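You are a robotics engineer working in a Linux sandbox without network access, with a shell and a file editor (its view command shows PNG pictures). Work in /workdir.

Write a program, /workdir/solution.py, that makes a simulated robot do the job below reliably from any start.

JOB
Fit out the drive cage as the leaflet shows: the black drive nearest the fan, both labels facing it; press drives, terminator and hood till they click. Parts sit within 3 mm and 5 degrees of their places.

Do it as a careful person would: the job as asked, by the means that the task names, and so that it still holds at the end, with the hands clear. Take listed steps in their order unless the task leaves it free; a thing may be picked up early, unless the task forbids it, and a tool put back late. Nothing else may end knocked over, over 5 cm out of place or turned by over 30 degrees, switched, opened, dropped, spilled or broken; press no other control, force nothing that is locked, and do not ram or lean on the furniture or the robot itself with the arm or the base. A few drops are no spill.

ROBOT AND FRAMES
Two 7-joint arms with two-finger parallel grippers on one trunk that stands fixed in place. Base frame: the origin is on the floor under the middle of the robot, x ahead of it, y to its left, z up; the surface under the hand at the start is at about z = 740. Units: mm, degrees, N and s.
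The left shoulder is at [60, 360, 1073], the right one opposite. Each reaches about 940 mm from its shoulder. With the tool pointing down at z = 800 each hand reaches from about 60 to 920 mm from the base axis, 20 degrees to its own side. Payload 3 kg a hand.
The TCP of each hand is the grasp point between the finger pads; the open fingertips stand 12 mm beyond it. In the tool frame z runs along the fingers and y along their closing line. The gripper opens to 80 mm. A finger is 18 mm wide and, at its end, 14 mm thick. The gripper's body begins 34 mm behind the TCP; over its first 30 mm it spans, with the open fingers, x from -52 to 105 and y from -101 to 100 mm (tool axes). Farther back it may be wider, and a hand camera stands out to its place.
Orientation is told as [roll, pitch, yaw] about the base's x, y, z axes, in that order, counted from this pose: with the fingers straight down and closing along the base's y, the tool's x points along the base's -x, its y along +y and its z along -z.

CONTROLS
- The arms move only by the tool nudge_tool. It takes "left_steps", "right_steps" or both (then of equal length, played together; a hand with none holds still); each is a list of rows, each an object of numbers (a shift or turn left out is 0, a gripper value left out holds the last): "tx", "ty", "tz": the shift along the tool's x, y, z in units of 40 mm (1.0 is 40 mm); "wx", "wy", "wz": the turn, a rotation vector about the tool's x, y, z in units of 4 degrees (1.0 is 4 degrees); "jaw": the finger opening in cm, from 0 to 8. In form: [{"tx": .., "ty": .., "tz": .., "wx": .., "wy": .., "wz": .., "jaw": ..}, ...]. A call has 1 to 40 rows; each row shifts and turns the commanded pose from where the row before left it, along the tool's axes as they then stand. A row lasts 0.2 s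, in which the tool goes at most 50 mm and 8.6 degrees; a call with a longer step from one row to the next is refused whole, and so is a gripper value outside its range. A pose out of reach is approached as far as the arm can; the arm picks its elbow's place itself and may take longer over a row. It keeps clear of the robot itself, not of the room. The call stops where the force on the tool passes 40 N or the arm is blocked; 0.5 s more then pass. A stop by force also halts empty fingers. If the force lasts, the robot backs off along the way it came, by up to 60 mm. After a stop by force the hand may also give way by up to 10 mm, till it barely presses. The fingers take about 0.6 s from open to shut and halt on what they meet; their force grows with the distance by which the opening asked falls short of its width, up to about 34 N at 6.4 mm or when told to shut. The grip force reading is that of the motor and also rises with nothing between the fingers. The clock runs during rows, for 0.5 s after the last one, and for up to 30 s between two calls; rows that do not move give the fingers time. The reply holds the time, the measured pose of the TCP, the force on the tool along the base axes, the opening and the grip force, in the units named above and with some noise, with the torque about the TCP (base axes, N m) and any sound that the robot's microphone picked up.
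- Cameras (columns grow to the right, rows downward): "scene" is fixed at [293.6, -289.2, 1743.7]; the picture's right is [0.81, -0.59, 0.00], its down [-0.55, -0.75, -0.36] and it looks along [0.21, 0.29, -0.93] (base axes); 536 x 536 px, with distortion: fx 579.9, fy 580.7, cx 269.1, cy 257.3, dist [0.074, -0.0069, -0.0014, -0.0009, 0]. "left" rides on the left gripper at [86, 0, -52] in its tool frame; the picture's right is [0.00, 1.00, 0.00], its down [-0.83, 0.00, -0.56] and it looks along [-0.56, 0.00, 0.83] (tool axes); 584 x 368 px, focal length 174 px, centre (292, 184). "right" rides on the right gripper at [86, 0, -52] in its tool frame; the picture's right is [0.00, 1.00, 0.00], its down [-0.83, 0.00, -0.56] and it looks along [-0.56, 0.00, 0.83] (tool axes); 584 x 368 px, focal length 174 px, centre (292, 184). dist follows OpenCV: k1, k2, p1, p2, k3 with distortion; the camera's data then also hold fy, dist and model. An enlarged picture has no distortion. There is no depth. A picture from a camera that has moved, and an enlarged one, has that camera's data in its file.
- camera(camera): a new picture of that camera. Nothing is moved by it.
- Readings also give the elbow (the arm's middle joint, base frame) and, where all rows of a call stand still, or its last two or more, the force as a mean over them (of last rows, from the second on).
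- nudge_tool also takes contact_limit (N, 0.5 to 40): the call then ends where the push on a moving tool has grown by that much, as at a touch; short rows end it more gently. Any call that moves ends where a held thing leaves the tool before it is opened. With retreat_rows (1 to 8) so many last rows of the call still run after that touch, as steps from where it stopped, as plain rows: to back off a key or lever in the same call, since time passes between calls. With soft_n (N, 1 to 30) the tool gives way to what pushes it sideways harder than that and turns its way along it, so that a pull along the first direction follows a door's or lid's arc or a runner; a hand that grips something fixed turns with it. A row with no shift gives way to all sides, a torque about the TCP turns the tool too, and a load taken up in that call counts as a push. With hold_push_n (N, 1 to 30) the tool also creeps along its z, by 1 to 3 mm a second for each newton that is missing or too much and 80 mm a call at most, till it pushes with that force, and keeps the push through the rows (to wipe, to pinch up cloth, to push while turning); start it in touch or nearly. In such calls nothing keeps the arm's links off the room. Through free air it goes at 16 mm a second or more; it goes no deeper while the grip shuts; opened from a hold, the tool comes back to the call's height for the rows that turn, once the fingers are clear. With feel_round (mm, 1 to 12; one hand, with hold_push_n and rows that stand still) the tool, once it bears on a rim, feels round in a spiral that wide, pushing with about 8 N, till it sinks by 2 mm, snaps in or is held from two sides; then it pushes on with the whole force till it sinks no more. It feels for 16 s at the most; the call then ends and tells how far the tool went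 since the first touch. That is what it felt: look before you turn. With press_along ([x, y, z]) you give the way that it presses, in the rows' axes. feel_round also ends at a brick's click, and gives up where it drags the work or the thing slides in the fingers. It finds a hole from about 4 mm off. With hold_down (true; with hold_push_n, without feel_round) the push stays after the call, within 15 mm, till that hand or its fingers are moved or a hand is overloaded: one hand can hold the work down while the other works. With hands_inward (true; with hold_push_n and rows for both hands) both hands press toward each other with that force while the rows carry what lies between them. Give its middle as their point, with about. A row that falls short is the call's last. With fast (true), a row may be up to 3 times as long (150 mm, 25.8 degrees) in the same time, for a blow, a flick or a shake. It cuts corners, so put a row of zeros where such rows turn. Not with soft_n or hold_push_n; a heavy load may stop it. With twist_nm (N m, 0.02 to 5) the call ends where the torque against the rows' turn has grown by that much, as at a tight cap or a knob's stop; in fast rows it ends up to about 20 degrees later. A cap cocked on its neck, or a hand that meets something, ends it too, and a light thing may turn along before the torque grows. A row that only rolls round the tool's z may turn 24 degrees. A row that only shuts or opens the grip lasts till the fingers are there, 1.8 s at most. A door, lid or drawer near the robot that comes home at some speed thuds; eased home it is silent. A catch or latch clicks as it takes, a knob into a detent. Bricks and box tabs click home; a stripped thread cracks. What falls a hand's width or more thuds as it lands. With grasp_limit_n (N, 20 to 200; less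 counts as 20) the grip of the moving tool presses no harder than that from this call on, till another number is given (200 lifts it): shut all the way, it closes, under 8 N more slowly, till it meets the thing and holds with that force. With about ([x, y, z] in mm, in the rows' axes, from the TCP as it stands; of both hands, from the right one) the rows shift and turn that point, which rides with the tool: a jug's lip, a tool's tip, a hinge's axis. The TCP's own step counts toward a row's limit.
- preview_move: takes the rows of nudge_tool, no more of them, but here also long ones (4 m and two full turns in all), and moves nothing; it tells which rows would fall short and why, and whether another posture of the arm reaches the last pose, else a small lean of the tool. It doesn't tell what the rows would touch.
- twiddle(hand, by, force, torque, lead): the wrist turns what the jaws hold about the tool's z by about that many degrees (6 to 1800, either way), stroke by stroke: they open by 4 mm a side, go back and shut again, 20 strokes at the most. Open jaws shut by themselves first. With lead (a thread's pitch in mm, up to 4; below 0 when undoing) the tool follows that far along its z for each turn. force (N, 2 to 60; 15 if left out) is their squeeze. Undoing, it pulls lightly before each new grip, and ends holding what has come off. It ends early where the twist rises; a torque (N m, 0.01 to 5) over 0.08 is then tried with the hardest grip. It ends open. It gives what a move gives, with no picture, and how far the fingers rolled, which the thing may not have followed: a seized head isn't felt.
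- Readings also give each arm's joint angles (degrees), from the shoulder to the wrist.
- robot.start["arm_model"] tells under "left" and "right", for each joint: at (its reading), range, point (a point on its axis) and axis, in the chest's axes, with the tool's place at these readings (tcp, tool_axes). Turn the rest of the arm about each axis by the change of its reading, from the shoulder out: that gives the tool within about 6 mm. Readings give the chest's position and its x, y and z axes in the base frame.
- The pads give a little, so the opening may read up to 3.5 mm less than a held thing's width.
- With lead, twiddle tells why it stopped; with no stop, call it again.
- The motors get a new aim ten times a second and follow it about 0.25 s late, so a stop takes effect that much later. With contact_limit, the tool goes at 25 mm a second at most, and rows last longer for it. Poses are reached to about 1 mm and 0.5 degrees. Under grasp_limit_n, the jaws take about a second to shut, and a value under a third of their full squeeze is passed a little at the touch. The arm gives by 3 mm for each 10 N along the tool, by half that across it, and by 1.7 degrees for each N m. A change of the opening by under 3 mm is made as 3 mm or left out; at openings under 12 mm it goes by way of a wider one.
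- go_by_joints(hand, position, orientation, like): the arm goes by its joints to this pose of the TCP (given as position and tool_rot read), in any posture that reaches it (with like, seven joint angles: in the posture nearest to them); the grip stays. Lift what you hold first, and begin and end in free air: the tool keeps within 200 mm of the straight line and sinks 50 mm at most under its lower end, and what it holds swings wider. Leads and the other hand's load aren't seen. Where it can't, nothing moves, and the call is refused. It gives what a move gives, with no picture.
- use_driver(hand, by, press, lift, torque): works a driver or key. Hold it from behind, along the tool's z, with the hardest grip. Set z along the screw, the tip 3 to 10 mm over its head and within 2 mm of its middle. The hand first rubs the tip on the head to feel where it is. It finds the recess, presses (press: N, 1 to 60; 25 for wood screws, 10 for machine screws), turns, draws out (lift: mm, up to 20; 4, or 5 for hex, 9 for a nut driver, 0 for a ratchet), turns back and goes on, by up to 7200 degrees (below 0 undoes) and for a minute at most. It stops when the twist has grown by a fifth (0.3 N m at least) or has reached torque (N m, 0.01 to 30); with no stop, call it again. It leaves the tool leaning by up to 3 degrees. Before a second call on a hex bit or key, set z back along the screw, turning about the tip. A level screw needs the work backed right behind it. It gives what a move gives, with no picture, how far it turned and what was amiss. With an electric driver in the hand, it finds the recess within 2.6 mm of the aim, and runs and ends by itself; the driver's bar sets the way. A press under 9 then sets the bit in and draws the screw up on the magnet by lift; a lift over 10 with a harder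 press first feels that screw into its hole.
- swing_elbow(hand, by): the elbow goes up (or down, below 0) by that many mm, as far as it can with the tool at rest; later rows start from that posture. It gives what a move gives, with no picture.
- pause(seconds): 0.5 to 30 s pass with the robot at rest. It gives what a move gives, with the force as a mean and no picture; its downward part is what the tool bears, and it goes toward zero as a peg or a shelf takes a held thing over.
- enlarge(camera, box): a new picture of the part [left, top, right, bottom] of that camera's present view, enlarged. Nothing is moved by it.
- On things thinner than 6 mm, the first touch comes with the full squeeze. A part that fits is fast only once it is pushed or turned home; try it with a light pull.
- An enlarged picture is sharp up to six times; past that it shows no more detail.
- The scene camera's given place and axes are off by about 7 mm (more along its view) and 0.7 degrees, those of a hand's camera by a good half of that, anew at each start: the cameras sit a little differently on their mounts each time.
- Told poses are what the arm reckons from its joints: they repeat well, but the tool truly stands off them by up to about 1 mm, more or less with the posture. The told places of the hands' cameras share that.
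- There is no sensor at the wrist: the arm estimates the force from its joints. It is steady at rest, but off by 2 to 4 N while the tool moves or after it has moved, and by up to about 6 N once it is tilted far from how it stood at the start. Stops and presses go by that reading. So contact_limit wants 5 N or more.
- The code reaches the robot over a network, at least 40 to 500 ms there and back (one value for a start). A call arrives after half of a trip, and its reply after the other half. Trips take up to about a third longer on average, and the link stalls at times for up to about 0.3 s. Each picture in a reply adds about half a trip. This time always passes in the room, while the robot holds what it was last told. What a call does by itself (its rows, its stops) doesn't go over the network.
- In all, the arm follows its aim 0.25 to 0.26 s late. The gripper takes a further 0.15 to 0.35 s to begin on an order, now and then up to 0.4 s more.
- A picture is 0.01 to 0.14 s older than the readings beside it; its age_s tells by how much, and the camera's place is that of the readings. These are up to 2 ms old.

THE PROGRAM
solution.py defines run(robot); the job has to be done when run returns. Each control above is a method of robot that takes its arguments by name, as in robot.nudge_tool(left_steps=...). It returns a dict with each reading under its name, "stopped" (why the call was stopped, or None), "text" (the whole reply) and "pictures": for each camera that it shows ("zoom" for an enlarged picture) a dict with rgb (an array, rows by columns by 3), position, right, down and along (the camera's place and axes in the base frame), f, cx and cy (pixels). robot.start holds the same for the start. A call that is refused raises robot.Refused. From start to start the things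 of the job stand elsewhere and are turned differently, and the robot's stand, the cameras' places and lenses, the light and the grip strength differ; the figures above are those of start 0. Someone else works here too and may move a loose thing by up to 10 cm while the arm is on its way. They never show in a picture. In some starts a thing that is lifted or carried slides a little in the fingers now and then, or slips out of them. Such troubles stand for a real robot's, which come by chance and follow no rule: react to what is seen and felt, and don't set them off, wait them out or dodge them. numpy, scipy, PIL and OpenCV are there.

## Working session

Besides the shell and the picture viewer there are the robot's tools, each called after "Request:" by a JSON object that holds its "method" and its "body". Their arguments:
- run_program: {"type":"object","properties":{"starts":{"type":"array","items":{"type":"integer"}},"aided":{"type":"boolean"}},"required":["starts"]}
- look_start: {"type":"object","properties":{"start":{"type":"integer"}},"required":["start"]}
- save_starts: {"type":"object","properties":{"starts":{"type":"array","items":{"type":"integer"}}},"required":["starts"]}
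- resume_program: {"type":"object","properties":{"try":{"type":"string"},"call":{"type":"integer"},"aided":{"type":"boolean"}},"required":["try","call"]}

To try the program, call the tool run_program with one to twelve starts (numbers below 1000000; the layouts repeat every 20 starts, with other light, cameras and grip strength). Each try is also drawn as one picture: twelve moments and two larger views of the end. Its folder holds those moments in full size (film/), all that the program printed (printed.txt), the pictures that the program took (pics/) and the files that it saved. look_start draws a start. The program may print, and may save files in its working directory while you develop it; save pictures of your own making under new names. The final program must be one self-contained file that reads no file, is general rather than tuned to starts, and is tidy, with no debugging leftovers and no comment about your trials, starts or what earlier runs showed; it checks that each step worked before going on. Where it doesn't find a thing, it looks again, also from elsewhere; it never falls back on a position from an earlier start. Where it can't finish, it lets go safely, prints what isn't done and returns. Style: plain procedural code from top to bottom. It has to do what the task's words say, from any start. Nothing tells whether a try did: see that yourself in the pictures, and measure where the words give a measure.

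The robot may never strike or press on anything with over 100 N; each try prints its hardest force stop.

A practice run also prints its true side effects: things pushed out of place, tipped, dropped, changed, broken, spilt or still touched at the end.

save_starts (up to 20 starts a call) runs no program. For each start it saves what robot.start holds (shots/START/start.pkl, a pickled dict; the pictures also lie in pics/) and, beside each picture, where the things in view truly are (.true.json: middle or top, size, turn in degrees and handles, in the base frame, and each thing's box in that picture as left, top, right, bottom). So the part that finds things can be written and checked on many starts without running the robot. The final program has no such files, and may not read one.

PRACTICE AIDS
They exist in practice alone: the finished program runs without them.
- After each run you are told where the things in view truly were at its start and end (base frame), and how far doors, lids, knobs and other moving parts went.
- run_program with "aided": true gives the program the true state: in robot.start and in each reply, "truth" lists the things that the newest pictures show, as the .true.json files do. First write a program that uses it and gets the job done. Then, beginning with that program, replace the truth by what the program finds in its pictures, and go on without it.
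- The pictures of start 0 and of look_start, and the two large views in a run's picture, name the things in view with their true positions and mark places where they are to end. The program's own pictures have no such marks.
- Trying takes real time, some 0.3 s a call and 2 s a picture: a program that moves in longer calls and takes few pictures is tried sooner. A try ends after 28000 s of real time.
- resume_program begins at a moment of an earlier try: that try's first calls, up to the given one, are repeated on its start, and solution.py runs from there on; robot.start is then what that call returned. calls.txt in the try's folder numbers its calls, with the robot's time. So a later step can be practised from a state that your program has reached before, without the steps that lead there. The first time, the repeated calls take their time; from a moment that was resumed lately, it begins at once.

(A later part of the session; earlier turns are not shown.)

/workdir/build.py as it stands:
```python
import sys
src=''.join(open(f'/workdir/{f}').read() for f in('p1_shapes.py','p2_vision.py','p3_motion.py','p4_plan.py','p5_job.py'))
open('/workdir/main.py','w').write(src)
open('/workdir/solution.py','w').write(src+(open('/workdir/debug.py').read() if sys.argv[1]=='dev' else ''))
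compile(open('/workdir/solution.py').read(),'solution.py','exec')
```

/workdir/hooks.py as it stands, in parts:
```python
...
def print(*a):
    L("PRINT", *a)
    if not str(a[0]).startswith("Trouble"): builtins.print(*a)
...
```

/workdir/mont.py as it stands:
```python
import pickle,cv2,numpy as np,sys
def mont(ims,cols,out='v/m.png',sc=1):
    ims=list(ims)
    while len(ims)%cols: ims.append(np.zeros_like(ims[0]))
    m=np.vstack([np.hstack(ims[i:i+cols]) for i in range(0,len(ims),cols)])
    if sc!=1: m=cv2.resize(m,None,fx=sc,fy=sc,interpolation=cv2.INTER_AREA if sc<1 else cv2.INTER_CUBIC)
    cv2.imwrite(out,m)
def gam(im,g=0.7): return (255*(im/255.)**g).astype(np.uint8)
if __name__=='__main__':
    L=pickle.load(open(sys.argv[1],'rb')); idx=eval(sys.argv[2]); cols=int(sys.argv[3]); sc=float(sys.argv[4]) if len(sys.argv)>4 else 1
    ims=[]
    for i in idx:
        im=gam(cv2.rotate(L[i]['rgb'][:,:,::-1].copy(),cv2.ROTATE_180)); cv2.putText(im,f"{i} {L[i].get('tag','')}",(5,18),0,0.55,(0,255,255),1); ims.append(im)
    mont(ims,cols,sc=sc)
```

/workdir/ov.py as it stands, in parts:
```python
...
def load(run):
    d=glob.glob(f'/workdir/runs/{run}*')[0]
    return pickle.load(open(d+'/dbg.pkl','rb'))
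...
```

Request:
{"method": "run_program", "body": {"starts": [216,217,218,219,220,221,222,223,224,225,226,227]}}

```text
start 216: the program ran to its end; ended at 683 s after 354 calls; force stops 0; side effects: none; picture: runs/038_start216/film.png
truly, at the start (base frame, mm): drive cage middle [559.0, -38.0, 812.0], turned 122.0 degrees; guide rail middle [557.0, 310.0, 823.0], turned 87.0 degrees; guide rail middle [555.0, 258.0, 823.0], turned 87.0 degrees; guide rail middle [553.0, 206.0, 823.0], turned -93.0 degrees; guide rail middle [550.0, 154.0, 823.0], turned -93.0 degrees; fan cassette middle [468.0, 288.0, 801.0], turned -93.0 degrees; dust filter middle [463.0, 184.0, 801.0], turned -93.0 degrees; silver disk drive middle [605.0, -269.0, 828.0], turned -85.0 degrees; black disk drive middle [545.0, -274.0, 828.0], turned -85.0 degrees; terminator middle [491.0, -382.0, 771.0], turned -85.0 degrees; cage hood middle [455.0, -283.0, 777.0], turned -85.0 degrees; rail holder middle [516.0, 234.0, 762.0], turned -93.0 degrees; drive holder middle [524.0, -306.0, 765.0], turned -85.0 degrees; drive cage leaflet middle [874.0, -47.0, 873.0], turned -91.0 degrees
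truly, at the end (base frame, mm): drive cage middle [559.0, -38.0, 812.0], turned 122.0 degrees; guide rail middle [595.0, -107.0, 833.0], turned -58.0 degrees; guide rail middle [552.0, -133.0, 833.0], turned -58.0 degrees; guide rail middle [539.0, -20.0, 833.0], turned 122.0 degrees; guide rail middle [497.0, -46.0, 833.0], turned 122.0 degrees; fan cassette middle [603.0, -41.0, 836.0], turned 122.0 degrees; dust filter middle [619.0, -30.0, 836.0], turned 122.0 degrees; silver disk drive middle [524.0, -90.0, 830.0], turned 122.0 degrees; black disk drive middle [567.0, -63.0, 830.0], turned 123.0 degrees; terminator middle [561.0, 61.0, 775.0], turned 122.0 degrees; cage hood middle [546.0, -77.0, 904.0], turned -58.0 degrees; drive holder middle [523.0, -306.0, 765.0], turned -85.0 degrees
The cage is fitted out.

start 217: the program ran to its end; ended at 646 s after 364 calls; force stops 0; side effects: none; picture: runs/038_start217/film.png
truly, at the start (base frame, mm): drive cage middle [541.0, -72.0, 812.0], turned -98.0 degrees; guide rail middle [540.0, 270.0, 823.0], turned 88.0 degrees; guide rail middle [538.0, 218.0, 823.0], turned 88.0 degrees; guide rail middle [536.0, 166.0, 823.0], turned -92.0 degrees; guide rail middle [534.0, 114.0, 823.0], turned -92.0 degrees; fan cassette middle [451.0, 247.0, 801.0], turned -92.0 degrees; dust filter middle [447.0, 143.0, 801.0], turned -92.0 degrees; silver disk drive middle [618.0, -339.0, 828.0], turned -93.0 degrees; black disk drive middle [558.0, -335.0, 828.0], turned -93.0 degrees; terminator middle [489.0, -434.0, 771.0], turned -93.0 degrees; cage hood middle [436.0, -280.0, 775.0], turned 179.0 degrees; rail holder middle [499.0, 193.0, 762.0], turned -92.0 degrees; drive holder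 middle [532.0, -364.0, 765.0], turned -93.0 degrees; drive cage leaflet middle [851.0, -72.0, 873.0], turned -81.0 degrees
truly, at the end (base frame, mm): drive cage middle [541.0, -72.0, 812.0], turned -98.0 degrees; guide rail middle [559.0, 2.0, 833.0], turned 82.0 degrees; guide rail middle [608.0, -5.0, 833.0], turned 82.0 degrees; guide rail middle [544.0, -100.0, 833.0], turned -99.0 degrees; guide rail middle [594.0, -107.0, 833.0], turned -98.0 degrees; fan cassette middle [509.0, -42.0, 836.0], turned -98.0 degrees; dust filter middle [490.0, -40.0, 836.0], turned -98.0 degrees; silver disk drive middle [601.0, -56.0, 830.0], turned -98.0 degrees; black disk drive middle [551.0, -49.0, 830.0], turned -98.0 degrees; terminator middle [475.0, -147.0, 775.0], turned -98.0 degrees; cage hood middle [576.0, -52.0, 904.0], turned -98.0 degrees; drive holder middle [533.0, -364.0, 765.0], turned -93.0 degrees
The cage is fitted out.

start 218: the program ran to its end; ended at 658 s after 375 calls; force stops 0; side effects: none; picture: runs/038_start218/film.png
truly, at the start (base frame, mm): drive cage middle [612.0, -25.0, 812.0], turned 156.0 degrees; guide rail middle [584.0, 311.0, 823.0], turned 81.0 degrees; guide rail middle [576.0, 260.0, 823.0], turned 81.0 degrees; guide rail middle [568.0, 209.0, 823.0], turned -99.0 degrees; guide rail middle [560.0, 157.0, 823.0], turned -99.0 degrees; fan cassette middle [493.0, 299.0, 801.0], turned -99.0 degrees; dust filter middle [477.0, 197.0, 801.0], turned -99.0 degrees; silver disk drive middle [664.0, -271.0, 828.0], turned -91.0 degrees; black disk drive middle [604.0, -270.0, 828.0], turned -91.0 degrees; terminator middle [538.0, -371.0, 771.0], turned -91.0 degrees; cage hood middle [446.0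, -278.0, 776.0], turned -97.0 degrees; drive holder middle [580.0, -300.0, 765.0], turned -91.0 degrees; rail holder middle [535.0, 240.0, 762.0], turned -99.0 degrees
truly, at the end (base frame, mm): drive cage middle [612.0, -25.0, 812.0], turned 156.0 degrees; guide rail middle [678.0, -63.0, 833.0], turned -25.0 degrees; guide rail middle [585.0, -20.0, 833.0], turned 155.0 degrees; guide rail middle [564.0, -66.0, 833.0], turned 156.0 degrees; guide rail middle [658.0, -108.0, 833.0], turned -24.0 degrees; fan cassette middle [649.0, -2.0, 836.0], turned 156.0 degrees; dust filter middle [657.0, 15.0, 836.0], turned 156.0 degrees; silver disk drive middle [611.0, -87.0, 830.0], turned 156.0 degrees; black disk drive middle [632.0, -41.0, 830.0], turned 155.0 degrees; terminator middle [559.0, 60.0, 775.0], turned 156.0 degrees; cage hood middle [621.0, -64.0, 904.0], turned 156.0 degrees; drive holder middle [580.0, -300.0, 765.0], turned -91.0 degrees
The cage is fitted out.

start 219: the program ran to its end; ended at 748 s after 398 calls; force stops 0; side effects: none; picture: runs/038_start219/film.png
truly, at the start (base frame, mm): drive cage middle [698.0, -92.0, 812.0], turned 104.0 degrees; guide rail middle [693.0, 268.0, 823.0], turned 77.0 degrees; guide rail middle [682.0, 217.0, 823.0], turned 77.0 degrees; guide rail middle [670.0, 166.0, 823.0], turned -103.0 degrees; guide rail middle [659.0, 115.0, 823.0], turned -103.0 degrees; fan cassette middle [602.0, 262.0, 801.0], turned -103.0 degrees; dust filter middle [579.0, 160.0, 801.0], turned -103.0 degrees; silver disk drive middle [741.0, -322.0, 828.0], turned -94.0 degrees; black disk drive middle [681.0, -318.0, 828.0], turned -94.0 degrees; terminator middle [610.0, -415.0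, 771.0], turned -94.0 degrees; cage hood middle [552.0, -322.0, 777.0], turned -173.0 degrees; drive holder middle [655.0, -346.0, 765.0], turned -94.0 degrees; rail holder middle [639.0, 200.0, 762.0], turned -103.0 degrees
truly, at the end (base frame, mm): drive cage middle [698.0, -92.0, 812.0], turned 104.0 degrees; guide rail middle [685.0, -68.0, 833.0], turned 104.0 degrees; guide rail middle [636.0, -80.0, 833.0], turned 104.0 degrees; guide rail middle [661.0, -180.0, 833.0], turned -76.0 degrees; guide rail middle [710.0, -168.0, 833.0], turned -76.0 degrees; fan cassette middle [739.0, -108.0, 836.0], turned 104.0 degrees; dust filter middle [757.0, -103.0, 836.0], turned 104.0 degrees; silver disk drive middle [649.0, -130.0, 830.0], turned 104.0 degrees; black disk drive middle [697.0, -118.0, 830.0], turned 104.0 degrees; terminator middle [731.0, 2.0, 775.0], turned 104.0 degrees; cage hood middle [673.0, -124.0, 904.0], turned -76.0 degrees
The cage is fitted out.

start 220: the program ran to its end; ended at 520 s after 261 calls; force stops 6, the hardest at 80 N; side effects: none; picture: runs/038_start220/film.png
truly, at the start (base frame, mm): drive cage middle [627.0, -92.0, 812.0], turned 69.0 degrees; guide rail middle [594.0, 268.0, 823.0], turned 91.0 degrees; guide rail middle [595.0, 216.0, 823.0], turned 91.0 degrees; guide rail middle [596.0, 164.0, 823.0], turned -89.0 degrees; guide rail middle [597.0, 112.0, 823.0], turned -89.0 degrees; fan cassette middle [507.0, 240.0, 801.0], turned -89.0 degrees; dust filter middle [509.0, 136.0, 801.0], turned -89.0 degrees; silver disk drive middle [658.0, -334.0, 828.0], turned -93.0 degrees; black disk drive middle [598.0, -331.0, 828.0], turned -93.0 degrees; terminator middle [528.0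, -429.0, 771.0], turned -93.0 degrees; cage hood middle [508.0, -326.0, 777.0], turned -93.0 degrees; drive holder middle [572.0, -359.0, 765.0], turned -93.0 degrees; rail holder middle [558.0, 189.0, 762.0], turned -89.0 degrees
truly, at the end (base frame, mm): drive cage middle [627.0, -92.0, 812.0], turned 69.0 degrees; guide rail middle [547.0, -143.0, 833.0], turned -111.0 degrees; guide rail middle [630.0, -65.0, 833.0], turned 69.0 degrees; guide rail middle [584.0, -47.0, 833.0], turned 69.0 degrees; guide rail middle [594.0, -161.0, 833.0], turned -111.0 degrees; fan cassette middle [507.0, 240.0, 801.0], turned -89.0 degrees; dust filter middle [509.0, 136.0, 801.0], turned -89.0 degrees; silver disk drive middle [565.0, -94.0, 830.0], turned 69.0 degrees; black disk drive middle [517.0, -232.0, 778.0], turned -91.0 degrees; terminator middle [528.0, -429.0, 771.0], turned -93.0 degrees; cage hood middle [507.0, -330.0, 777.0], turned -94.0 degrees; drive holder middle [572.0, -360.0, 765.0], turned -93.0 degrees
Trouble: the black drive slipped out of the fingers.
Trouble: the right hand met something on its way down.
Trouble: the right arm did not arrive (stopped in row 1 (right hand): the arm was blocked; the commanded pose is now the measured one).
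Not done: black drive, fan, filter, terminator, hood.

start 221: the program ran to its end; ended at 624 s after 354 calls; force stops 0; side effects: none; picture: runs/038_start221/film.png
truly, at the start (base frame, mm): drive cage middle [674.0, -81.0, 812.0], turned -91.0 degrees; guide rail middle [714.0, 266.0, 823.0], turned 83.0 degrees; guide rail middle [708.0, 215.0, 823.0], turned 83.0 degrees; guide rail middle [701.0, 163.0, 823.0], turned -97.0 degrees; guide rail middle [695.0, 111.0, 823.0], turned -97.0 degrees; fan cassette middle [623.0, 251.0, 801.0], turned -97.0 degrees; dust filter middle [611.0, 148.0, 801.0], turned -97.0 degrees; silver disk drive middle [742.0, -290.0, 828.0], turned -79.0 degrees; black disk drive middle [683.0, -302.0, 828.0], turned -79.0 degrees; terminator middle [640.0, -415.0, 771.0], turned -79.0 degrees; cage hood middle [557.0, -288.0, 775.0], turned -79.0 degrees; drive holder middle [665.0, -336.0, 765.0], turned -79.0 degrees; rail holder middle [667.0, 193.0, 762.0], turned -97.0 degrees
truly, at the end (base frame, mm): drive cage middle [674.0, -81.0, 812.0], turned -91.0 degrees; guide rail middle [733.0, -6.0, 833.0], turned 89.0 degrees; guide rail middle [683.0, -5.0, 833.0], turned 89.0 degrees; guide rail middle [681.0, -108.0, 833.0], turned -91.0 degrees; guide rail middle [731.0, -109.0, 833.0], turned -91.0 degrees; fan cassette middle [639.0, -56.0, 836.0], turned -91.0 degrees; dust filter middle [620.0, -55.0, 836.0], turned -91.0 degrees; silver disk drive middle [732.0, -58.0, 830.0], turned -91.0 degrees; black disk drive middle [682.0, -57.0, 830.0], turned -91.0 degrees; terminator middle [618.0, -164.0, 775.0], turned -91.0 degrees; cage hood middle [707.0, -57.0, 904.0], turned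 -91.0 degrees
The cage is fitted out.

start 222: the program ran to its end; ended at 744 s after 368 calls; force stops 0; side effects: none; picture: runs/038_start222/film.png
truly, at the start (base frame, mm): drive cage middle [693.0, -99.0, 812.0], turned -84.0 degrees; guide rail middle [708.0, 218.0, 823.0], turned 90.0 degrees; guide rail middle [708.0, 166.0, 823.0], turned 90.0 degrees; guide rail middle [708.0, 114.0, 823.0], turned -90.0 degrees; guide rail middle [708.0, 62.0, 823.0], turned -90.0 degrees; fan cassette middle [620.0, 192.0, 801.0], turned -90.0 degrees; dust filter middle [620.0, 88.0, 801.0], turned -90.0 degrees; silver disk drive middle [740.0, -354.0, 828.0], turned -97.0 degrees; black disk drive middle [681.0, -347.0, 828.0], turned -97.0 degrees; terminator middle [605.0, -440.0, 771.0], turned -97.0 degrees; cage hood middle [536.0, -334.0, 777.0], turned 72.0 degrees; drive holder middle [653.0, -374.0, 765.0], turned -97.0 degrees; rail holder middle [670.0, 140.0, 762.0], turned -90.0 degrees
truly, at the end (base frame, mm): drive cage middle [693.0, -99.0, 812.0], turned -84.0 degrees; guide rail middle [743.0, -17.0, 833.0], turned 96.0 degrees; guide rail middle [693.0, -22.0, 833.0], turned 96.0 degrees; guide rail middle [703.0, -125.0, 833.0], turned -84.0 degrees; guide rail middle [753.0, -120.0, 833.0], turned -84.0 degrees; fan cassette middle [655.0, -78.0, 836.0], turned -84.0 degrees; dust filter middle [636.0, -80.0, 836.0], turned -84.0 degrees; silver disk drive middle [748.0, -68.0, 830.0], turned -84.0 degrees; black disk drive middle [698.0, -73.0, 830.0], turned -84.0 degrees; terminator middle [647.0, -187.0, 775.0], turned -84.0 degrees; cage hood middle [723.0, -71.0, 904.0], turned 96.0 degrees
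The cage is fitted out.

start 223: the program ran to its end; ended at 716 s after 390 calls; force stops 0; side effects: none; picture: runs/038_start223/film.png
truly, at the start (base frame, mm): drive cage middle [727.0, 30.0, 812.0], turned 74.0 degrees; guide rail middle [708.0, 368.0, 823.0], turned 90.0 degrees; guide rail middle [708.0, 316.0, 823.0], turned 90.0 degrees; guide rail middle [708.0, 264.0, 823.0], turned -90.0 degrees; guide rail middle [708.0, 212.0, 823.0], turned -90.0 degrees; fan cassette middle [620.0, 342.0, 801.0], turned -90.0 degrees; dust filter middle [620.0, 238.0, 801.0], turned -90.0 degrees; silver disk drive middle [774.0, -200.0, 828.0], turned -85.0 degrees; black disk drive middle [714.0, -206.0, 828.0], turned -85.0 degrees; terminator middle [660.0, -313.0, 771.0], turned -85.0 degrees; cage hood middle [625.0, -214.0, 777.0], turned -85.0 degrees; drive holder middle [693.0, -238.0, 765.0], turned -85.0 degrees; rail holder middle [670.0, 290.0, 762.0], turned -90.0 degrees
truly, at the end (base frame, mm): drive cage middle [727.0, 30.0, 812.0], turned 74.0 degrees; guide rail middle [679.0, 70.0, 833.0], turned 74.0 degrees; guide rail middle [728.0, 57.0, 833.0], turned 74.0 degrees; guide rail middle [651.0, -28.0, 833.0], turned -106.0 degrees; guide rail middle [699.0, -42.0, 833.0], turned -106.0 degrees; fan cassette middle [754.0, -4.0, 836.0], turned 74.0 degrees; dust filter middle [773.0, -10.0, 836.0], turned 74.0 degrees; silver disk drive middle [665.0, 21.0, 830.0], turned 74.0 degrees; black disk drive middle [713.0, 7.0, 830.0], turned 74.0 degrees; terminator middle [802.0, 95.0, 775.0], turned 74.0 degrees; cage hood middle [689.0, 14.0, 904.0], turned -106.0 degrees
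The cage is fitted out.

start 224: the program ran to its end; ended at 634 s after 360 calls; force stops 0; side effects: none; picture: runs/038_start224/film.png
truly, at the start (base frame, mm): drive cage middle [574.0, -129.0, 812.0], turned -163.0 degrees; guide rail middle [592.0, 218.0, 823.0], turned 89.0 degrees; guide rail middle [591.0, 166.0, 823.0], turned 89.0 degrees; guide rail middle [590.0, 114.0, 823.0], turned -91.0 degrees; guide rail middle [589.0, 62.0, 823.0], turned -91.0 degrees; fan cassette middle [504.0, 194.0, 801.0], turned -91.0 degrees; dust filter middle [502.0, 90.0, 801.0], turned -91.0 degrees; silver disk drive middle [645.0, -357.0, 828.0], turned -95.0 degrees; black disk drive middle [585.0, -352.0, 828.0], turned -95.0 degrees; terminator middle [513.0, -449.0, 771.0], turned -95.0 degrees; cage hood middle [461.0, -342.0, 777.0], turned 13.0 degrees; rail holder middle [553.0, 140.0, 762.0], turned -91.0 degrees; drive holder middle [559.0, -380.0, 765.0], turned -95.0 degrees; drive cage leaflet middle [900.0, -74.0, 873.0], turned -109.0 degrees
truly, at the end (base frame, mm): drive cage middle [574.0, -129.0, 812.0], turned -163.0 degrees; guide rail middle [550.0, -144.0, 833.0], turned -163.0 degrees; guide rail middle [565.0, -192.0, 833.0], turned -163.0 degrees; guide rail middle [648.0, -113.0, 833.0], turned 17.0 degrees; guide rail middle [663.0, -161.0, 833.0], turned 17.0 degrees; fan cassette middle [587.0, -87.0, 836.0], turned -163.0 degrees; dust filter middle [581.0, -69.0, 836.0], turned -163.0 degrees; silver disk drive middle [614.0, -176.0, 830.0], turned -163.0 degrees; black disk drive middle [600.0, -128.0, 830.0], turned -162.0 degrees; terminator middle [478.0, -101.0, 775.0], turned -162.0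 degrees; cage hood middle [607.0, -152.0, 904.0], turned 17.0 degrees; drive holder middle [559.0, -380.0, 765.0], turned -94.0 degrees
The cage is fitted out.

start 225: the program ran to its end; ended at 764 s after 386 calls; force stops 0; side effects: none; picture: runs/038_start225/film.png
truly, at the start (base frame, mm): drive cage middle [759.0, -144.0, 812.0], turned -12.0 degrees; guide rail middle [753.0, 218.0, 823.0], turned 88.0 degrees; guide rail middle [751.0, 166.0, 823.0], turned 88.0 degrees; guide rail middle [749.0, 114.0, 823.0], turned -92.0 degrees; guide rail middle [747.0, 62.0, 823.0], turned -92.0 degrees; fan cassette middle [664.0, 196.0, 801.0], turned -92.0 degrees; dust filter middle [660.0, 92.0, 801.0], turned -92.0 degrees; silver disk drive middle [806.0, -376.0, 828.0], turned -86.0 degrees; black disk drive middle [747.0, -380.0, 828.0], turned -86.0 degrees; terminator middle [690.0, -487.0, 771.0], turned -86.0 degrees; cage hood middle [629.0, -379.0, 777.0], turned 105.0 degrees; rail holder middle [712.0, 142.0, 762.0], turned -92.0 degrees; drive holder middle [725.0, -412.0, 765.0], turned -86.0 degrees
truly, at the end (base frame, mm): drive cage middle [760.0, -144.0, 812.0], turned -12.0 degrees; guide rail middle [697.0, -73.0, 833.0], turned 168.0 degrees; guide rail middle [686.0, -121.0, 833.0], turned 168.0 degrees; guide rail middle [797.0, -94.0, 833.0], turned -12.0 degrees; guide rail middle [787.0, -143.0, 833.0], turned -12.0 degrees; fan cassette middle [727.0, -174.0, 836.0], turned -12.0 degrees; dust filter middle [724.0, -193.0, 836.0], turned -12.0 degrees; silver disk drive middle [747.0, -83.0, 830.0], turned -12.0 degrees; black disk drive middle [737.0, -132.0, 830.0], turned -12.0 degrees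; terminator middle [829.0, -216.0, 775.0], turned -12.0 degrees; cage hood middle [742.0, -108.0, 904.0], turned -12.0 degrees
The cage is fitted out.

start 226: the program ran to its end; ended at 690 s after 357 calls; force stops 0; side effects: none; picture: runs/038_start226/film.png
truly, at the start (base frame, mm): drive cage middle [605.0, -65.0, 812.0], turned -7.0 degrees; guide rail middle [594.0, 316.0, 823.0], turned 80.0 degrees; guide rail middle [585.0, 265.0, 823.0], turned 80.0 degrees; guide rail middle [576.0, 213.0, 823.0], turned -100.0 degrees; guide rail middle [566.0, 162.0, 823.0], turned -100.0 degrees; fan cassette middle [503.0, 306.0, 801.0], turned -100.0 degrees; dust filter middle [484.0, 204.0, 801.0], turned -100.0 degrees; silver disk drive middle [635.0, -259.0, 828.0], turned -90.0 degrees; black disk drive middle [575.0, -258.0, 828.0], turned -90.0 degrees; terminator middle [511.0, -360.0, 771.0], turned -90.0 degrees; cage hood middle [485.0, -258.0, 777.0], turned -90.0 degrees; rail holder middle [543.0, 246.0, 762.0], turned -100.0 degrees; drive holder middle [551.0, -288.0, 765.0], turned -90.0 degrees
truly, at the end (base frame, mm): drive cage middle [605.0, -65.0, 812.0], turned -7.0 degrees; guide rail middle [632.0, -62.0, 833.0], turned -7.0 degrees; guide rail middle [639.0, -12.0, 833.0], turned -7.0 degrees; guide rail middle [530.0, -49.0, 833.0], turned 173.0 degrees; guide rail middle [537.0, 2.0, 833.0], turned 173.0 degrees; fan cassette middle [575.0, -97.0, 836.0], turned -7.0 degrees; dust filter middle [573.0, -117.0, 836.0], turned -7.0 degrees; silver disk drive middle [587.0, -5.0, 830.0], turned -8.0 degrees; black disk drive middle [581.0, -55.0, 830.0], turned -7.0 degrees; terminator middle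 [680.0, -130.0, 775.0], turned -8.0 degrees; cage hood middle [584.0, -30.0, 904.0], turned -7.0 degrees; drive holder middle [551.0, -288.0, 765.0], turned -90.0 degrees
The cage is fitted out.

start 227: the program ran to its end; ended at 814 s after 442 calls; force stops 0; side effects: none; picture: runs/038_start227/film.png
truly, at the start (base frame, mm): drive cage middle [580.0, -42.0, 812.0], turned -99.0 degrees; guide rail middle [608.0, 318.0, 823.0], turned 90.0 degrees; guide rail middle [608.0, 266.0, 823.0], turned 90.0 degrees; guide rail middle [608.0, 214.0, 823.0], turned -90.0 degrees; guide rail middle [608.0, 162.0, 823.0], turned -90.0 degrees; fan cassette middle [481.0, 262.0, 801.0], turned 102.0 degrees; dust filter middle [520.0, 188.0, 801.0], turned -90.0 degrees; silver disk drive middle [664.0, -272.0, 828.0], turned -85.0 degrees; black disk drive middle [604.0, -277.0, 828.0], turned -85.0 degrees; terminator middle [549.0, -384.0, 771.0], turned -85.0 degrees; cage hood middle [458.0, -262.0, 775.0], turned 175.0 degrees; rail holder middle [570.0, 240.0, 762.0], turned -90.0 degrees; drive holder middle [582.0, -309.0, 765.0], turned -85.0 degrees
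truly, at the end (base frame, mm): drive cage middle [580.0, -42.0, 812.0], turned -99.0 degrees; guide rail middle [598.0, 33.0, 833.0], turned 81.0 degrees; guide rail middle [632.0, -77.0, 833.0], turned -99.0 degrees; guide rail middle [583.0, -69.0, 833.0], turned -99.0 degrees; guide rail middle [648.0, 25.0, 833.0], turned 81.0 degrees; fan cassette middle [549.0, -12.0, 836.0], turned 81.0 degrees; dust filter middle [529.0, -9.0, 836.0], turned -99.0 degrees; silver disk drive middle [640.0, -26.0, 830.0], turned -99.0 degrees; black disk drive middle [591.0, -18.0, 830.0], turned -99.0 degrees; terminator middle [513.0, -116.0, 774.0], turned -99.0 degrees; cage hood middle [615.0, -22.0, 904.0], turned 81.0 degrees; drive holder middle [582.0, -309.0, 765.0], turned -85.0 degrees
Trouble: the fan slipped out of the fingers.
The cage is fitted out.
```

View /workdir/runs/038_start220/film.png

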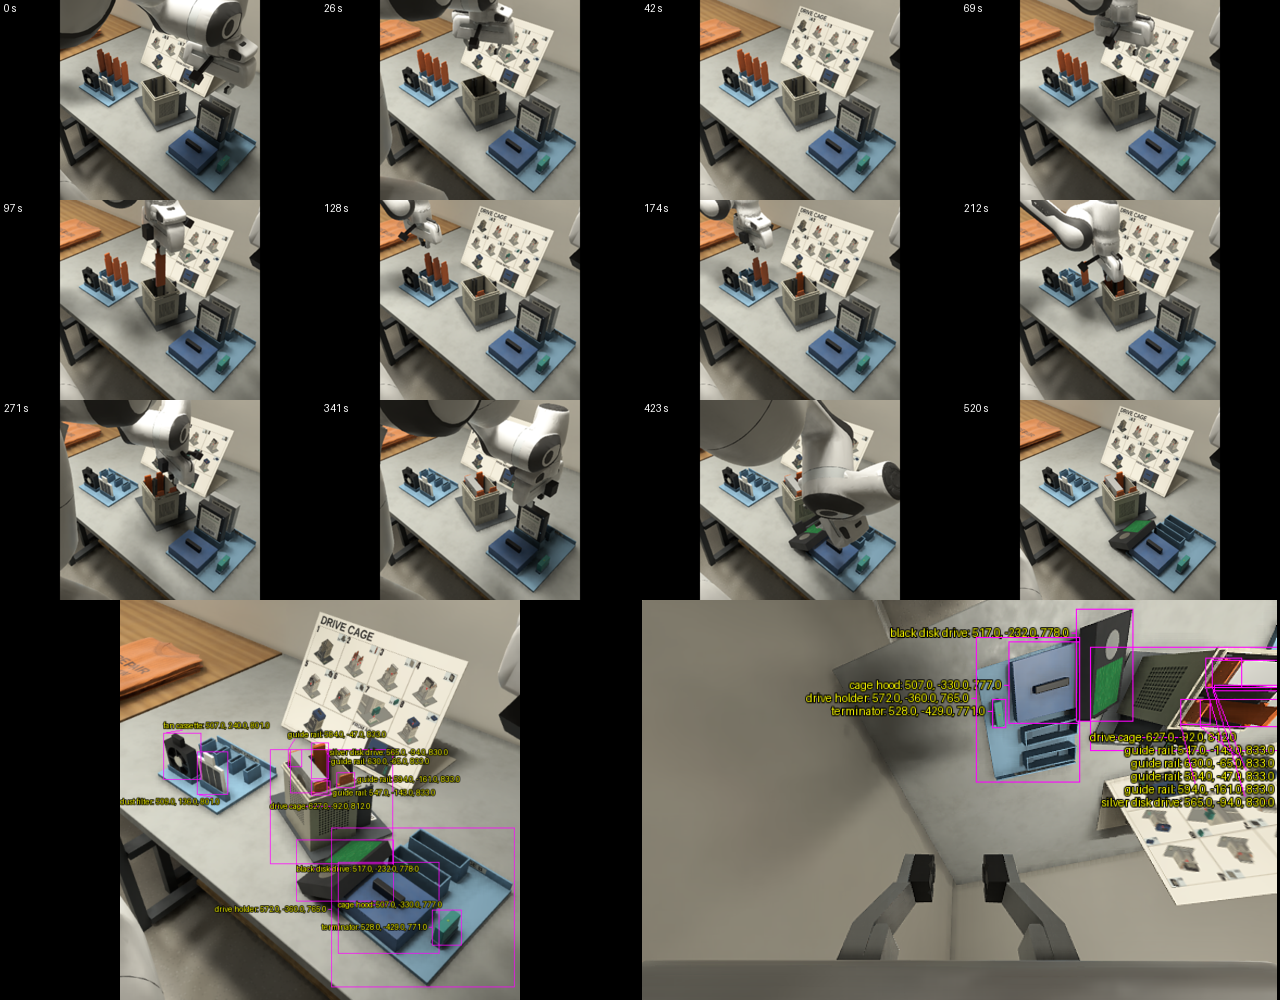

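```bash
cd /workdir && ls runs/038_start220 runs/038_start220/film; sed -n '195,270p' runs/038_start220/calls.txt | cut -c1-200; ls runs/038_start220/pics | tail -20
```

```text
runs/038_start220:
calls.txt
film
film.png
pics
printed.txt
solution.py

runs/038_start220/film:
00_0s.png
01_26s.png
02_42s.png
03_69s.png
04_97s.png
05_128s.png
06_174s.png
07_212s.png
08_271s.png
09_341s.png
10_423s.png
11_520s.png
195 345.1 s nudge_tool
196 346.3 s nudge_tool
197 347.3 s nudge_tool
198 351.9 s nudge_tool
199 355.6 s nudge_tool
200 357.8 s nudge_tool
201 357.9 s enlarge
202 362.5 s nudge_tool
203 362.5 s enlarge
204 367.2 s nudge_tool
205 367.3 s enlarge
206 380.1 s nudge_tool
207 380.2 s enlarge
208 384.1 s nudge_tool
209 384.1 s enlarge
210 389.4 s nudge_tool
211 390.8 s go_by_joints
212 390.9 s enlarge
213 422.8 s nudge_tool
214 422.9 s enlarge
215 423.9 s nudge_tool
216 432.3 s nudge_tool
217 432.4 s enlarge
218 433.8 s nudge_tool
219 434.5 s nudge_tool
220 435.3 s nudge_tool
221 436.1 s nudge_tool
222 439.4 s nudge_tool
223 440.2 s nudge_tool
224 441.9 s nudge_tool
225 442.9 s nudge_tool
226 447.5 s nudge_tool
227 455.9 s nudge_tool
228 456.0 s enlarge
229 457.7 s nudge_tool
230 465.8 s nudge_tool
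231 466.6 s nudge_tool
232 475.4 s nudge_tool
233 476.5 s nudge_tool
234 476.6 s enlarge
235 479.1 s nudge_tool
236 487.6 s nudge_tool
237 488.8 s nudge_tool
238 489.6 s nudge_tool
239 489.6 s enlarge
240 491.0 s nudge_tool
241 491.8 s nudge_tool
242 492.5 s nudge_tool
243 493.4 s nudge_tool
244 493.4 s enlarge
245 495.2 s nudge_tool
246 495.9 s nudge_tool
247 496.0 s enlarge
248 497.3 s nudge_tool
249 497.4 s enlarge
250 498.3 s nudge_tool
251 499.1 s nudge_tool
252 499.9 s nudge_tool
253 503.4 s nudge_tool
254 504.1 s nudge_tool
255 504.6 s nudge_tool
256 505.3 s nudge_tool
257 506.7 s nudge_tool
258 507.4 s nudge_tool
259 511.5 s nudge_tool
260 515.6 s nudge_tool
261 520.0 s nudge_tool
244_zoom.json
244_zoom.png
247_zoom.json
247_zoom.png
250_zoom.json
250_zoom.png
253_zoom.json
253_zoom.png
265_zoom.json
265_zoom.png
272_zoom.json
272_zoom.png
277_zoom.json
277_zoom.png
282_zoom.json
282_zoom.png
285_zoom.json
285_zoom.png
287_zoom.json
287_zoom.png
```

```bash
cd /workdir && python3 build.py dev && cat RESUME 2>/dev/null; ls -la RESUME* CANDS; cat CANDS | cut -c1-200; grep -rl "CANDS" --include="*" . 2>/dev/null | grep -v "^./runs" | head
```

```text
-rw-r--r-- 1 agent agent 150 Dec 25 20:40 CANDS
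[('033_start112',179,'rail 4'),('033_start114',149,'rail 3'),('032_start10',344,'rail 4'),('032_start17',238,'rail 3'),('033_start117',192,'rail 4')]ls: cannot access 'RESUME*': No such file or directory
```

Request:
{"method": "run_program", "body": {"starts": [220], "aided": true}}

```text
start 220: the program ran to its end; ended at 813 s after 437 calls; force stops 0; side effects: none; picture: runs/039_start220/film.png
truly, at the start (base frame, mm): drive cage middle [627.0, -92.0, 812.0], turned 69.0 degrees; guide rail middle [594.0, 268.0, 823.0], turned 91.0 degrees; guide rail middle [595.0, 216.0, 823.0], turned 91.0 degrees; guide rail middle [596.0, 164.0, 823.0], turned -89.0 degrees; guide rail middle [597.0, 112.0, 823.0], turned -89.0 degrees; fan cassette middle [507.0, 240.0, 801.0], turned -89.0 degrees; dust filter middle [509.0, 136.0, 801.0], turned -89.0 degrees; silver disk drive middle [658.0, -334.0, 828.0], turned -93.0 degrees; black disk drive middle [598.0, -331.0, 828.0], turned -93.0 degrees; terminator middle [528.0, -429.0, 771.0], turned -93.0 degrees; cage hood middle [508.0, -326.0, 777.0], turned -93.0 degrees; drive holder middle [572.0, -359.0, 765.0], turned -93.0 degrees; rail holder middle [558.0, 189.0, 762.0], turned -89.0 degrees
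truly, at the end (base frame, mm): drive cage middle [627.0, -92.0, 812.0], turned 69.0 degrees; guide rail middle [546.0, -143.0, 833.0], turned -111.0 degrees; fan cassette middle [651.0, -127.0, 836.0], turned 69.0 degrees; dust filter middle [670.0, -135.0, 836.0], turned 69.0 degrees; cage hood middle [588.0, -103.0, 904.0], turned -111.0 degrees; drive holder middle [572.0, -359.0, 765.0], turned -93.0 degrees
The cage is fitted out.
real s 860 pics 93 clicks 4
```

```bash
cd /workdir && python3 lg.py 039 | tail -8 | cut -c1-600; ls runs/039_start220; diff <(cut -d' ' -f1,4 runs/039_start220/calls.txt | head -262) <(cut -d' ' -f1,4 runs/038_start220/calls.txt) | head; sed -n '195,205p' runs/039_start220/calls.txt
```

```text
[151] rail 3: #69:chec:rail=0.45 L sink 0.6 ok
[177] rail 4: R sink 0.2 ok
[201] silver drive: R sink 1.4pppp *snappppp z0.09 ok
[237] black drive: R sink 1.2pppp *snappppp z-0.44 #122:seat:black drive=0.51 #123:seat:black drive=0.50 ok
[272] fan: R #129:meas:fan=0.44 sink 0.2 #137:base:cage=0.48 ok
[303] filter: R sink 0.2 ok
[333] terminator: {c0.0 w47 sk[0,0,0] [0,0] 'rail holder'} R sink -0.8 L sink 4.9pppppp *snappppp z-0.31 ok
[402] hood: R sink 1.2pppp *snappppp z-0.04 ok
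calls.txt
dbg.pkl
film
film.png
log.txt
pics
printed.txt
solution.py
state_123.pkl
state_151.pkl
state_177.pkl
state_201.pkl
state_237.pkl
state_272.pkl
state_303.pkl
state_333.pkl
state_360.pkl
state_402.pkl
state_50.pkl
state_60.pkl
state_72.pkl
state_97.pkl
60c60
< 60 nudge_tool
---
> 60 enlarge
62c62
< 62 enlarge
---
> 62 nudge_tool
64c64
< 64 enlarge
195 368.1 s nudge_tool
196 368.2 s enlarge
197 376.6 s nudge_tool
198 377.8 s nudge_tool
199 378.8 s nudge_tool
200 380.7 s nudge_tool
201 380.8 s enlarge
202 388.9 s nudge_tool
203 390.4 s go_by_joints
204 390.5 s enlarge
205 390.7 s enlarge
```

```bash
cd /workdir && ls runs/038_start220/pics | grep png | tail -14 | tr '\n' ' '; cat runs/038_start220/pics/287_zoom.json; cat runs/038_start220/printed.txt; python3 - <<'E'
import cv2,glob,json,numpy as np
from mont import mont
fs=sorted(glob.glob('/workdir/runs/038_start220/pics/*.png'))[-9:]
ims=[]
for f in fs:
    im=cv2.imread(f);J=json.load(open(f[:-3]+'json'));cv2.putText(im,f[-12:-4],(5,20),0,.7,(0,255,255),2);ims.append(im)
mont(ims,3,'v/m.png')
E
```

```text
234_zoom.png 237_zoom.png 239_zoom.png 241_zoom.png 244_zoom.png 247_zoom.png 250_zoom.png 253_zoom.png 265_zoom.png 272_zoom.png 277_zoom.png 282_zoom.png 285_zoom.png 287_zoom.png {"position": [336.4, -227.1, 824.4], "right": [0.0389, 0.56, 0.8276], "down": [-0.0158, -0.8278, 0.5609], "along": [0.9991, -0.0348, -0.0233], "f": 227.1, "cx": 309.7, "cy": 137.1, "age_s": 0.023}Trouble: the black drive slipped out of the fingers.
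Trouble: the right hand met something on its way down.
Trouble: the right arm did not arrive (stopped in row 1 (right hand): the arm was blocked; the commanded pose is now the measured one).
Not done: black drive, fan, filter, terminator, hood.
```

View /workdir/v/m.png

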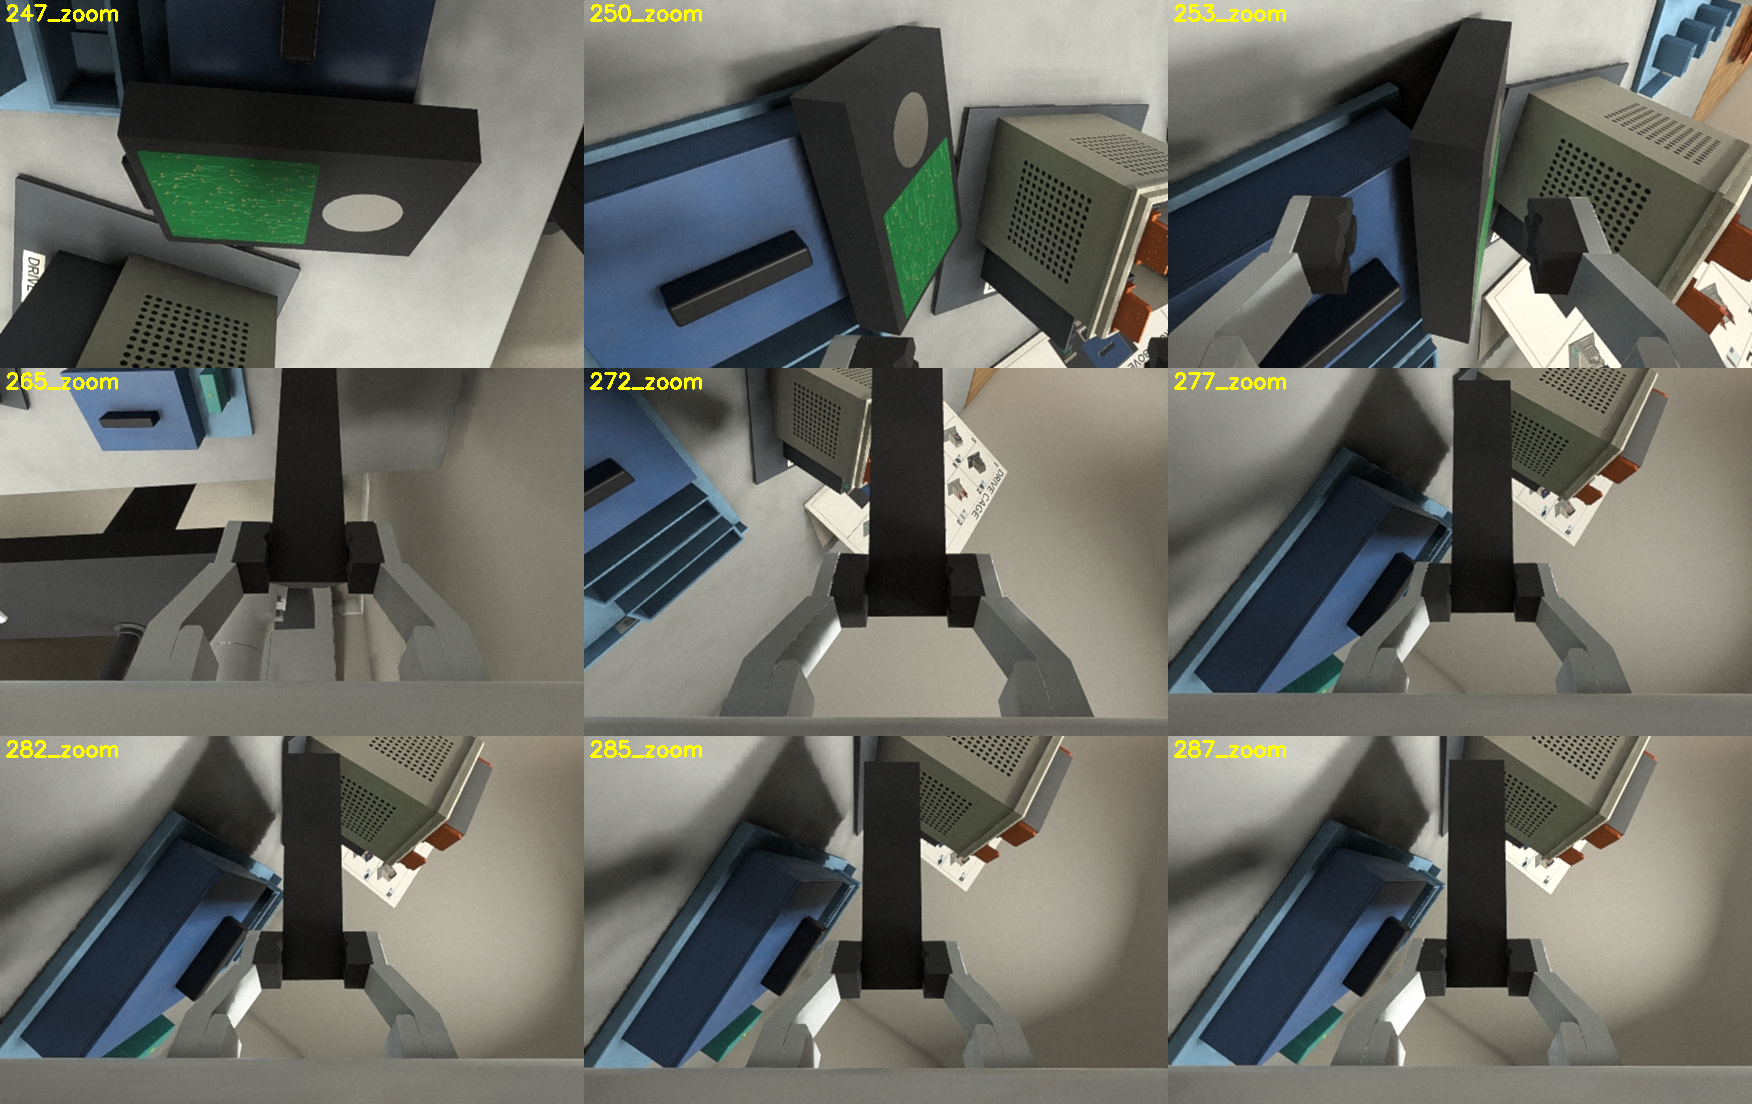

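```bash
cd /workdir && cat > RESUME <<'E'
s=robot.start
builtins.print(s["text"][:900])
for c in ("scene",): robot.camera(camera=c)
E
```

```text
(no output)
```

Request:
{"method": "resume_program", "body": {"try": "runs/038_start220", "call": 230}}

```text
start 220: the program ran to its end; ended at 466 s after 1 calls; force stops 0; side effects: cage black drive is still touched; picture: runs/040_start220/film.png
truly, at the start (base frame, mm): drive cage middle [627.0, -92.0, 812.0], turned 69.0 degrees; guide rail middle [594.0, 268.0, 823.0], turned 91.0 degrees; guide rail middle [595.0, 216.0, 823.0], turned 91.0 degrees; guide rail middle [596.0, 164.0, 823.0], turned -89.0 degrees; guide rail middle [597.0, 112.0, 823.0], turned -89.0 degrees; fan cassette middle [507.0, 240.0, 801.0], turned -89.0 degrees; dust filter middle [509.0, 136.0, 801.0], turned -89.0 degrees; silver disk drive middle [658.0, -334.0, 828.0], turned -93.0 degrees; black disk drive middle [598.0, -331.0, 828.0], turned -93.0 degrees; terminator middle [528.0, -429.0, 771.0], turned -93.0 degrees; cage hood middle [508.0, -326.0, 777.0], turned -93.0 degrees; drive holder middle [572.0, -359.0, 765.0], turned -93.0 degrees; rail holder middle [558.0, 189.0, 762.0], turned -89.0 degrees
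truly, at the end (base frame, mm): drive cage middle [627.0, -92.0, 812.0], turned 69.0 degrees; guide rail middle [547.0, -143.0, 833.0], turned -111.0 degrees; guide rail middle [630.0, -65.0, 833.0], turned 69.0 degrees; guide rail middle [584.0, -47.0, 833.0], turned 69.0 degrees; guide rail middle [594.0, -161.0, 833.0], turned -111.0 degrees; fan cassette middle [507.0, 240.0, 801.0], turned -89.0 degrees; dust filter middle [509.0, 136.0, 801.0], turned -89.0 degrees; silver disk drive middle [565.0, -94.0, 830.0], turned 69.0 degrees; black disk drive middle [517.0, -541.0, 815.0], turned 177.0 degrees; terminator middle [528.0, -429.0, 771.0], turned -93.0 degrees; cage hood middle [507.0, -330.0, 777.0], turned -94.0 degrees; drive holder middle [572.0, -359.0, 765.0], turned -93.0 degrees
time: 465.8
left_position: [451.5, 639.6, 1149.6]
left_tool_rot: [0.2, 0.3, 35.3]
left_force: [1.5, -2.5, 1.1]
left_moment: [0.26, -0.01, -0.08]
left_width: 15.1
left_gripper_force: 0.0
left_joint angles: [-45.5, -14.1, 9.1, 122.3, 2.1, 72.0, -2.0]
left_elbow: [71.0, 352.0, 1399.2]
right_position: [570.3, -541.3, 889.1]
right_tool_rot: [0.9, -17.8, 179.0]
right_force: [-0.2, -0.4, -1.0]
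right_moment: [0.0, -0.35, 0.05]
right_width: 25.8
right_gripper_force: 36.1
right_joint angles: [-0.4, 22.9, -18.4, 115.0, 1.1, 60.0, -198.2]
right_elbow: [255.0, -387.0, 1333.9]
right joints allow a turn about the tool's z of: [350.0, -10.0]
chest position: [0.2, -0.1, 1072.8]
chest axes: [[1.0, 0.0, 0.0], [0.0, 1.0, 0.0001], [0.0, -0.0001, 1.0]]
stopped in row 37 (right hand): the force on the tool changed by as much as was asked; the commanded pose now lies on the row's line, as far along as the tool 
real s 341 pics 0 clicks None
```

Request:
{"method": "resume_program", "body": {"try": "runs/038_start220", "call": 258}}

```text
start 220: the program ran to its end; ended at 508 s after 1 calls; force stops 6, the hardest at 80 N; side effects: none; picture: runs/041_start220/film.png
truly, at the start (base frame, mm): drive cage middle [627.0, -92.0, 812.0], turned 69.0 degrees; guide rail middle [594.0, 268.0, 823.0], turned 91.0 degrees; guide rail middle [595.0, 216.0, 823.0], turned 91.0 degrees; guide rail middle [596.0, 164.0, 823.0], turned -89.0 degrees; guide rail middle [597.0, 112.0, 823.0], turned -89.0 degrees; fan cassette middle [507.0, 240.0, 801.0], turned -89.0 degrees; dust filter middle [509.0, 136.0, 801.0], turned -89.0 degrees; silver disk drive middle [658.0, -334.0, 828.0], turned -93.0 degrees; black disk drive middle [598.0, -331.0, 828.0], turned -93.0 degrees; terminator middle [528.0, -429.0, 771.0], turned -93.0 degrees; cage hood middle [508.0, -326.0, 777.0], turned -93.0 degrees; drive holder middle [572.0, -359.0, 765.0], turned -93.0 degrees; rail holder middle [558.0, 189.0, 762.0], turned -89.0 degrees
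truly, at the end (base frame, mm): drive cage middle [627.0, -92.0, 812.0], turned 69.0 degrees; guide rail middle [547.0, -143.0, 833.0], turned -111.0 degrees; guide rail middle [594.0, -161.0, 833.0], turned -111.0 degrees; fan cassette middle [507.0, 240.0, 801.0], turned -89.0 degrees; dust filter middle [509.0, 136.0, 801.0], turned -89.0 degrees; silver disk drive middle [565.0, -94.0, 830.0], turned 69.0 degrees; black disk drive middle [517.0, -232.0, 778.0], turned -91.0 degrees; terminator middle [528.0, -429.0, 771.0], turned -93.0 degrees; cage hood middle [507.0, -330.0, 777.0], turned -94.0 degrees; drive holder middle [572.0, -360.0, 765.0], turned -93.0 degrees
time: 507.4
left_position: [446.4, 646.1, 1153.2]
left_tool_rot: [0.2, -0.2, 35.6]
left_force: [-0.6, -2.9, -1.2]
left_mean force: [0.44, -1.63, 0.28]
left_moment: [0.27, -0.24, -0.02]
left_width: 15.1
left_gripper_force: 0.1
left_joint angles: [-45.7, -14.6, 8.4, 122.3, 2.0, 71.9, -2.6]
left_elbow: [67.9, 350.8, 1398.9]
right_position: [423.6, -265.3, 811.7]
right_tool_rot: [65.8, -26.8, -50.6]
right_force: [2.5, 0.0, 0.9]
right_mean force: [1.32, -0.14, 6.27]
right_moment: [-0.02, 0.1, 0.06]
right_width: 26.0
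right_gripper_force: 0.1
right_joint angles: [7.0, 14.9, -2.1, 168.2, 157.2, 71.6, -119.7]
right_elbow: [220.0, -342.9, 1357.0]
right joints allow a turn about the tool's z of: [250.0, -90.0]
chest position: [0.2, -0.1, 1072.8]
chest axes: [[1.0, 0.0, 0.0], [0.0, 1.0, -0.0001], [0.0, 0.0001, 1.0]]
stops so far: 6, the hardest at 80 N
stopped in row 1 (right hand): the force on the
real s 46 pics 0 clicks None
```

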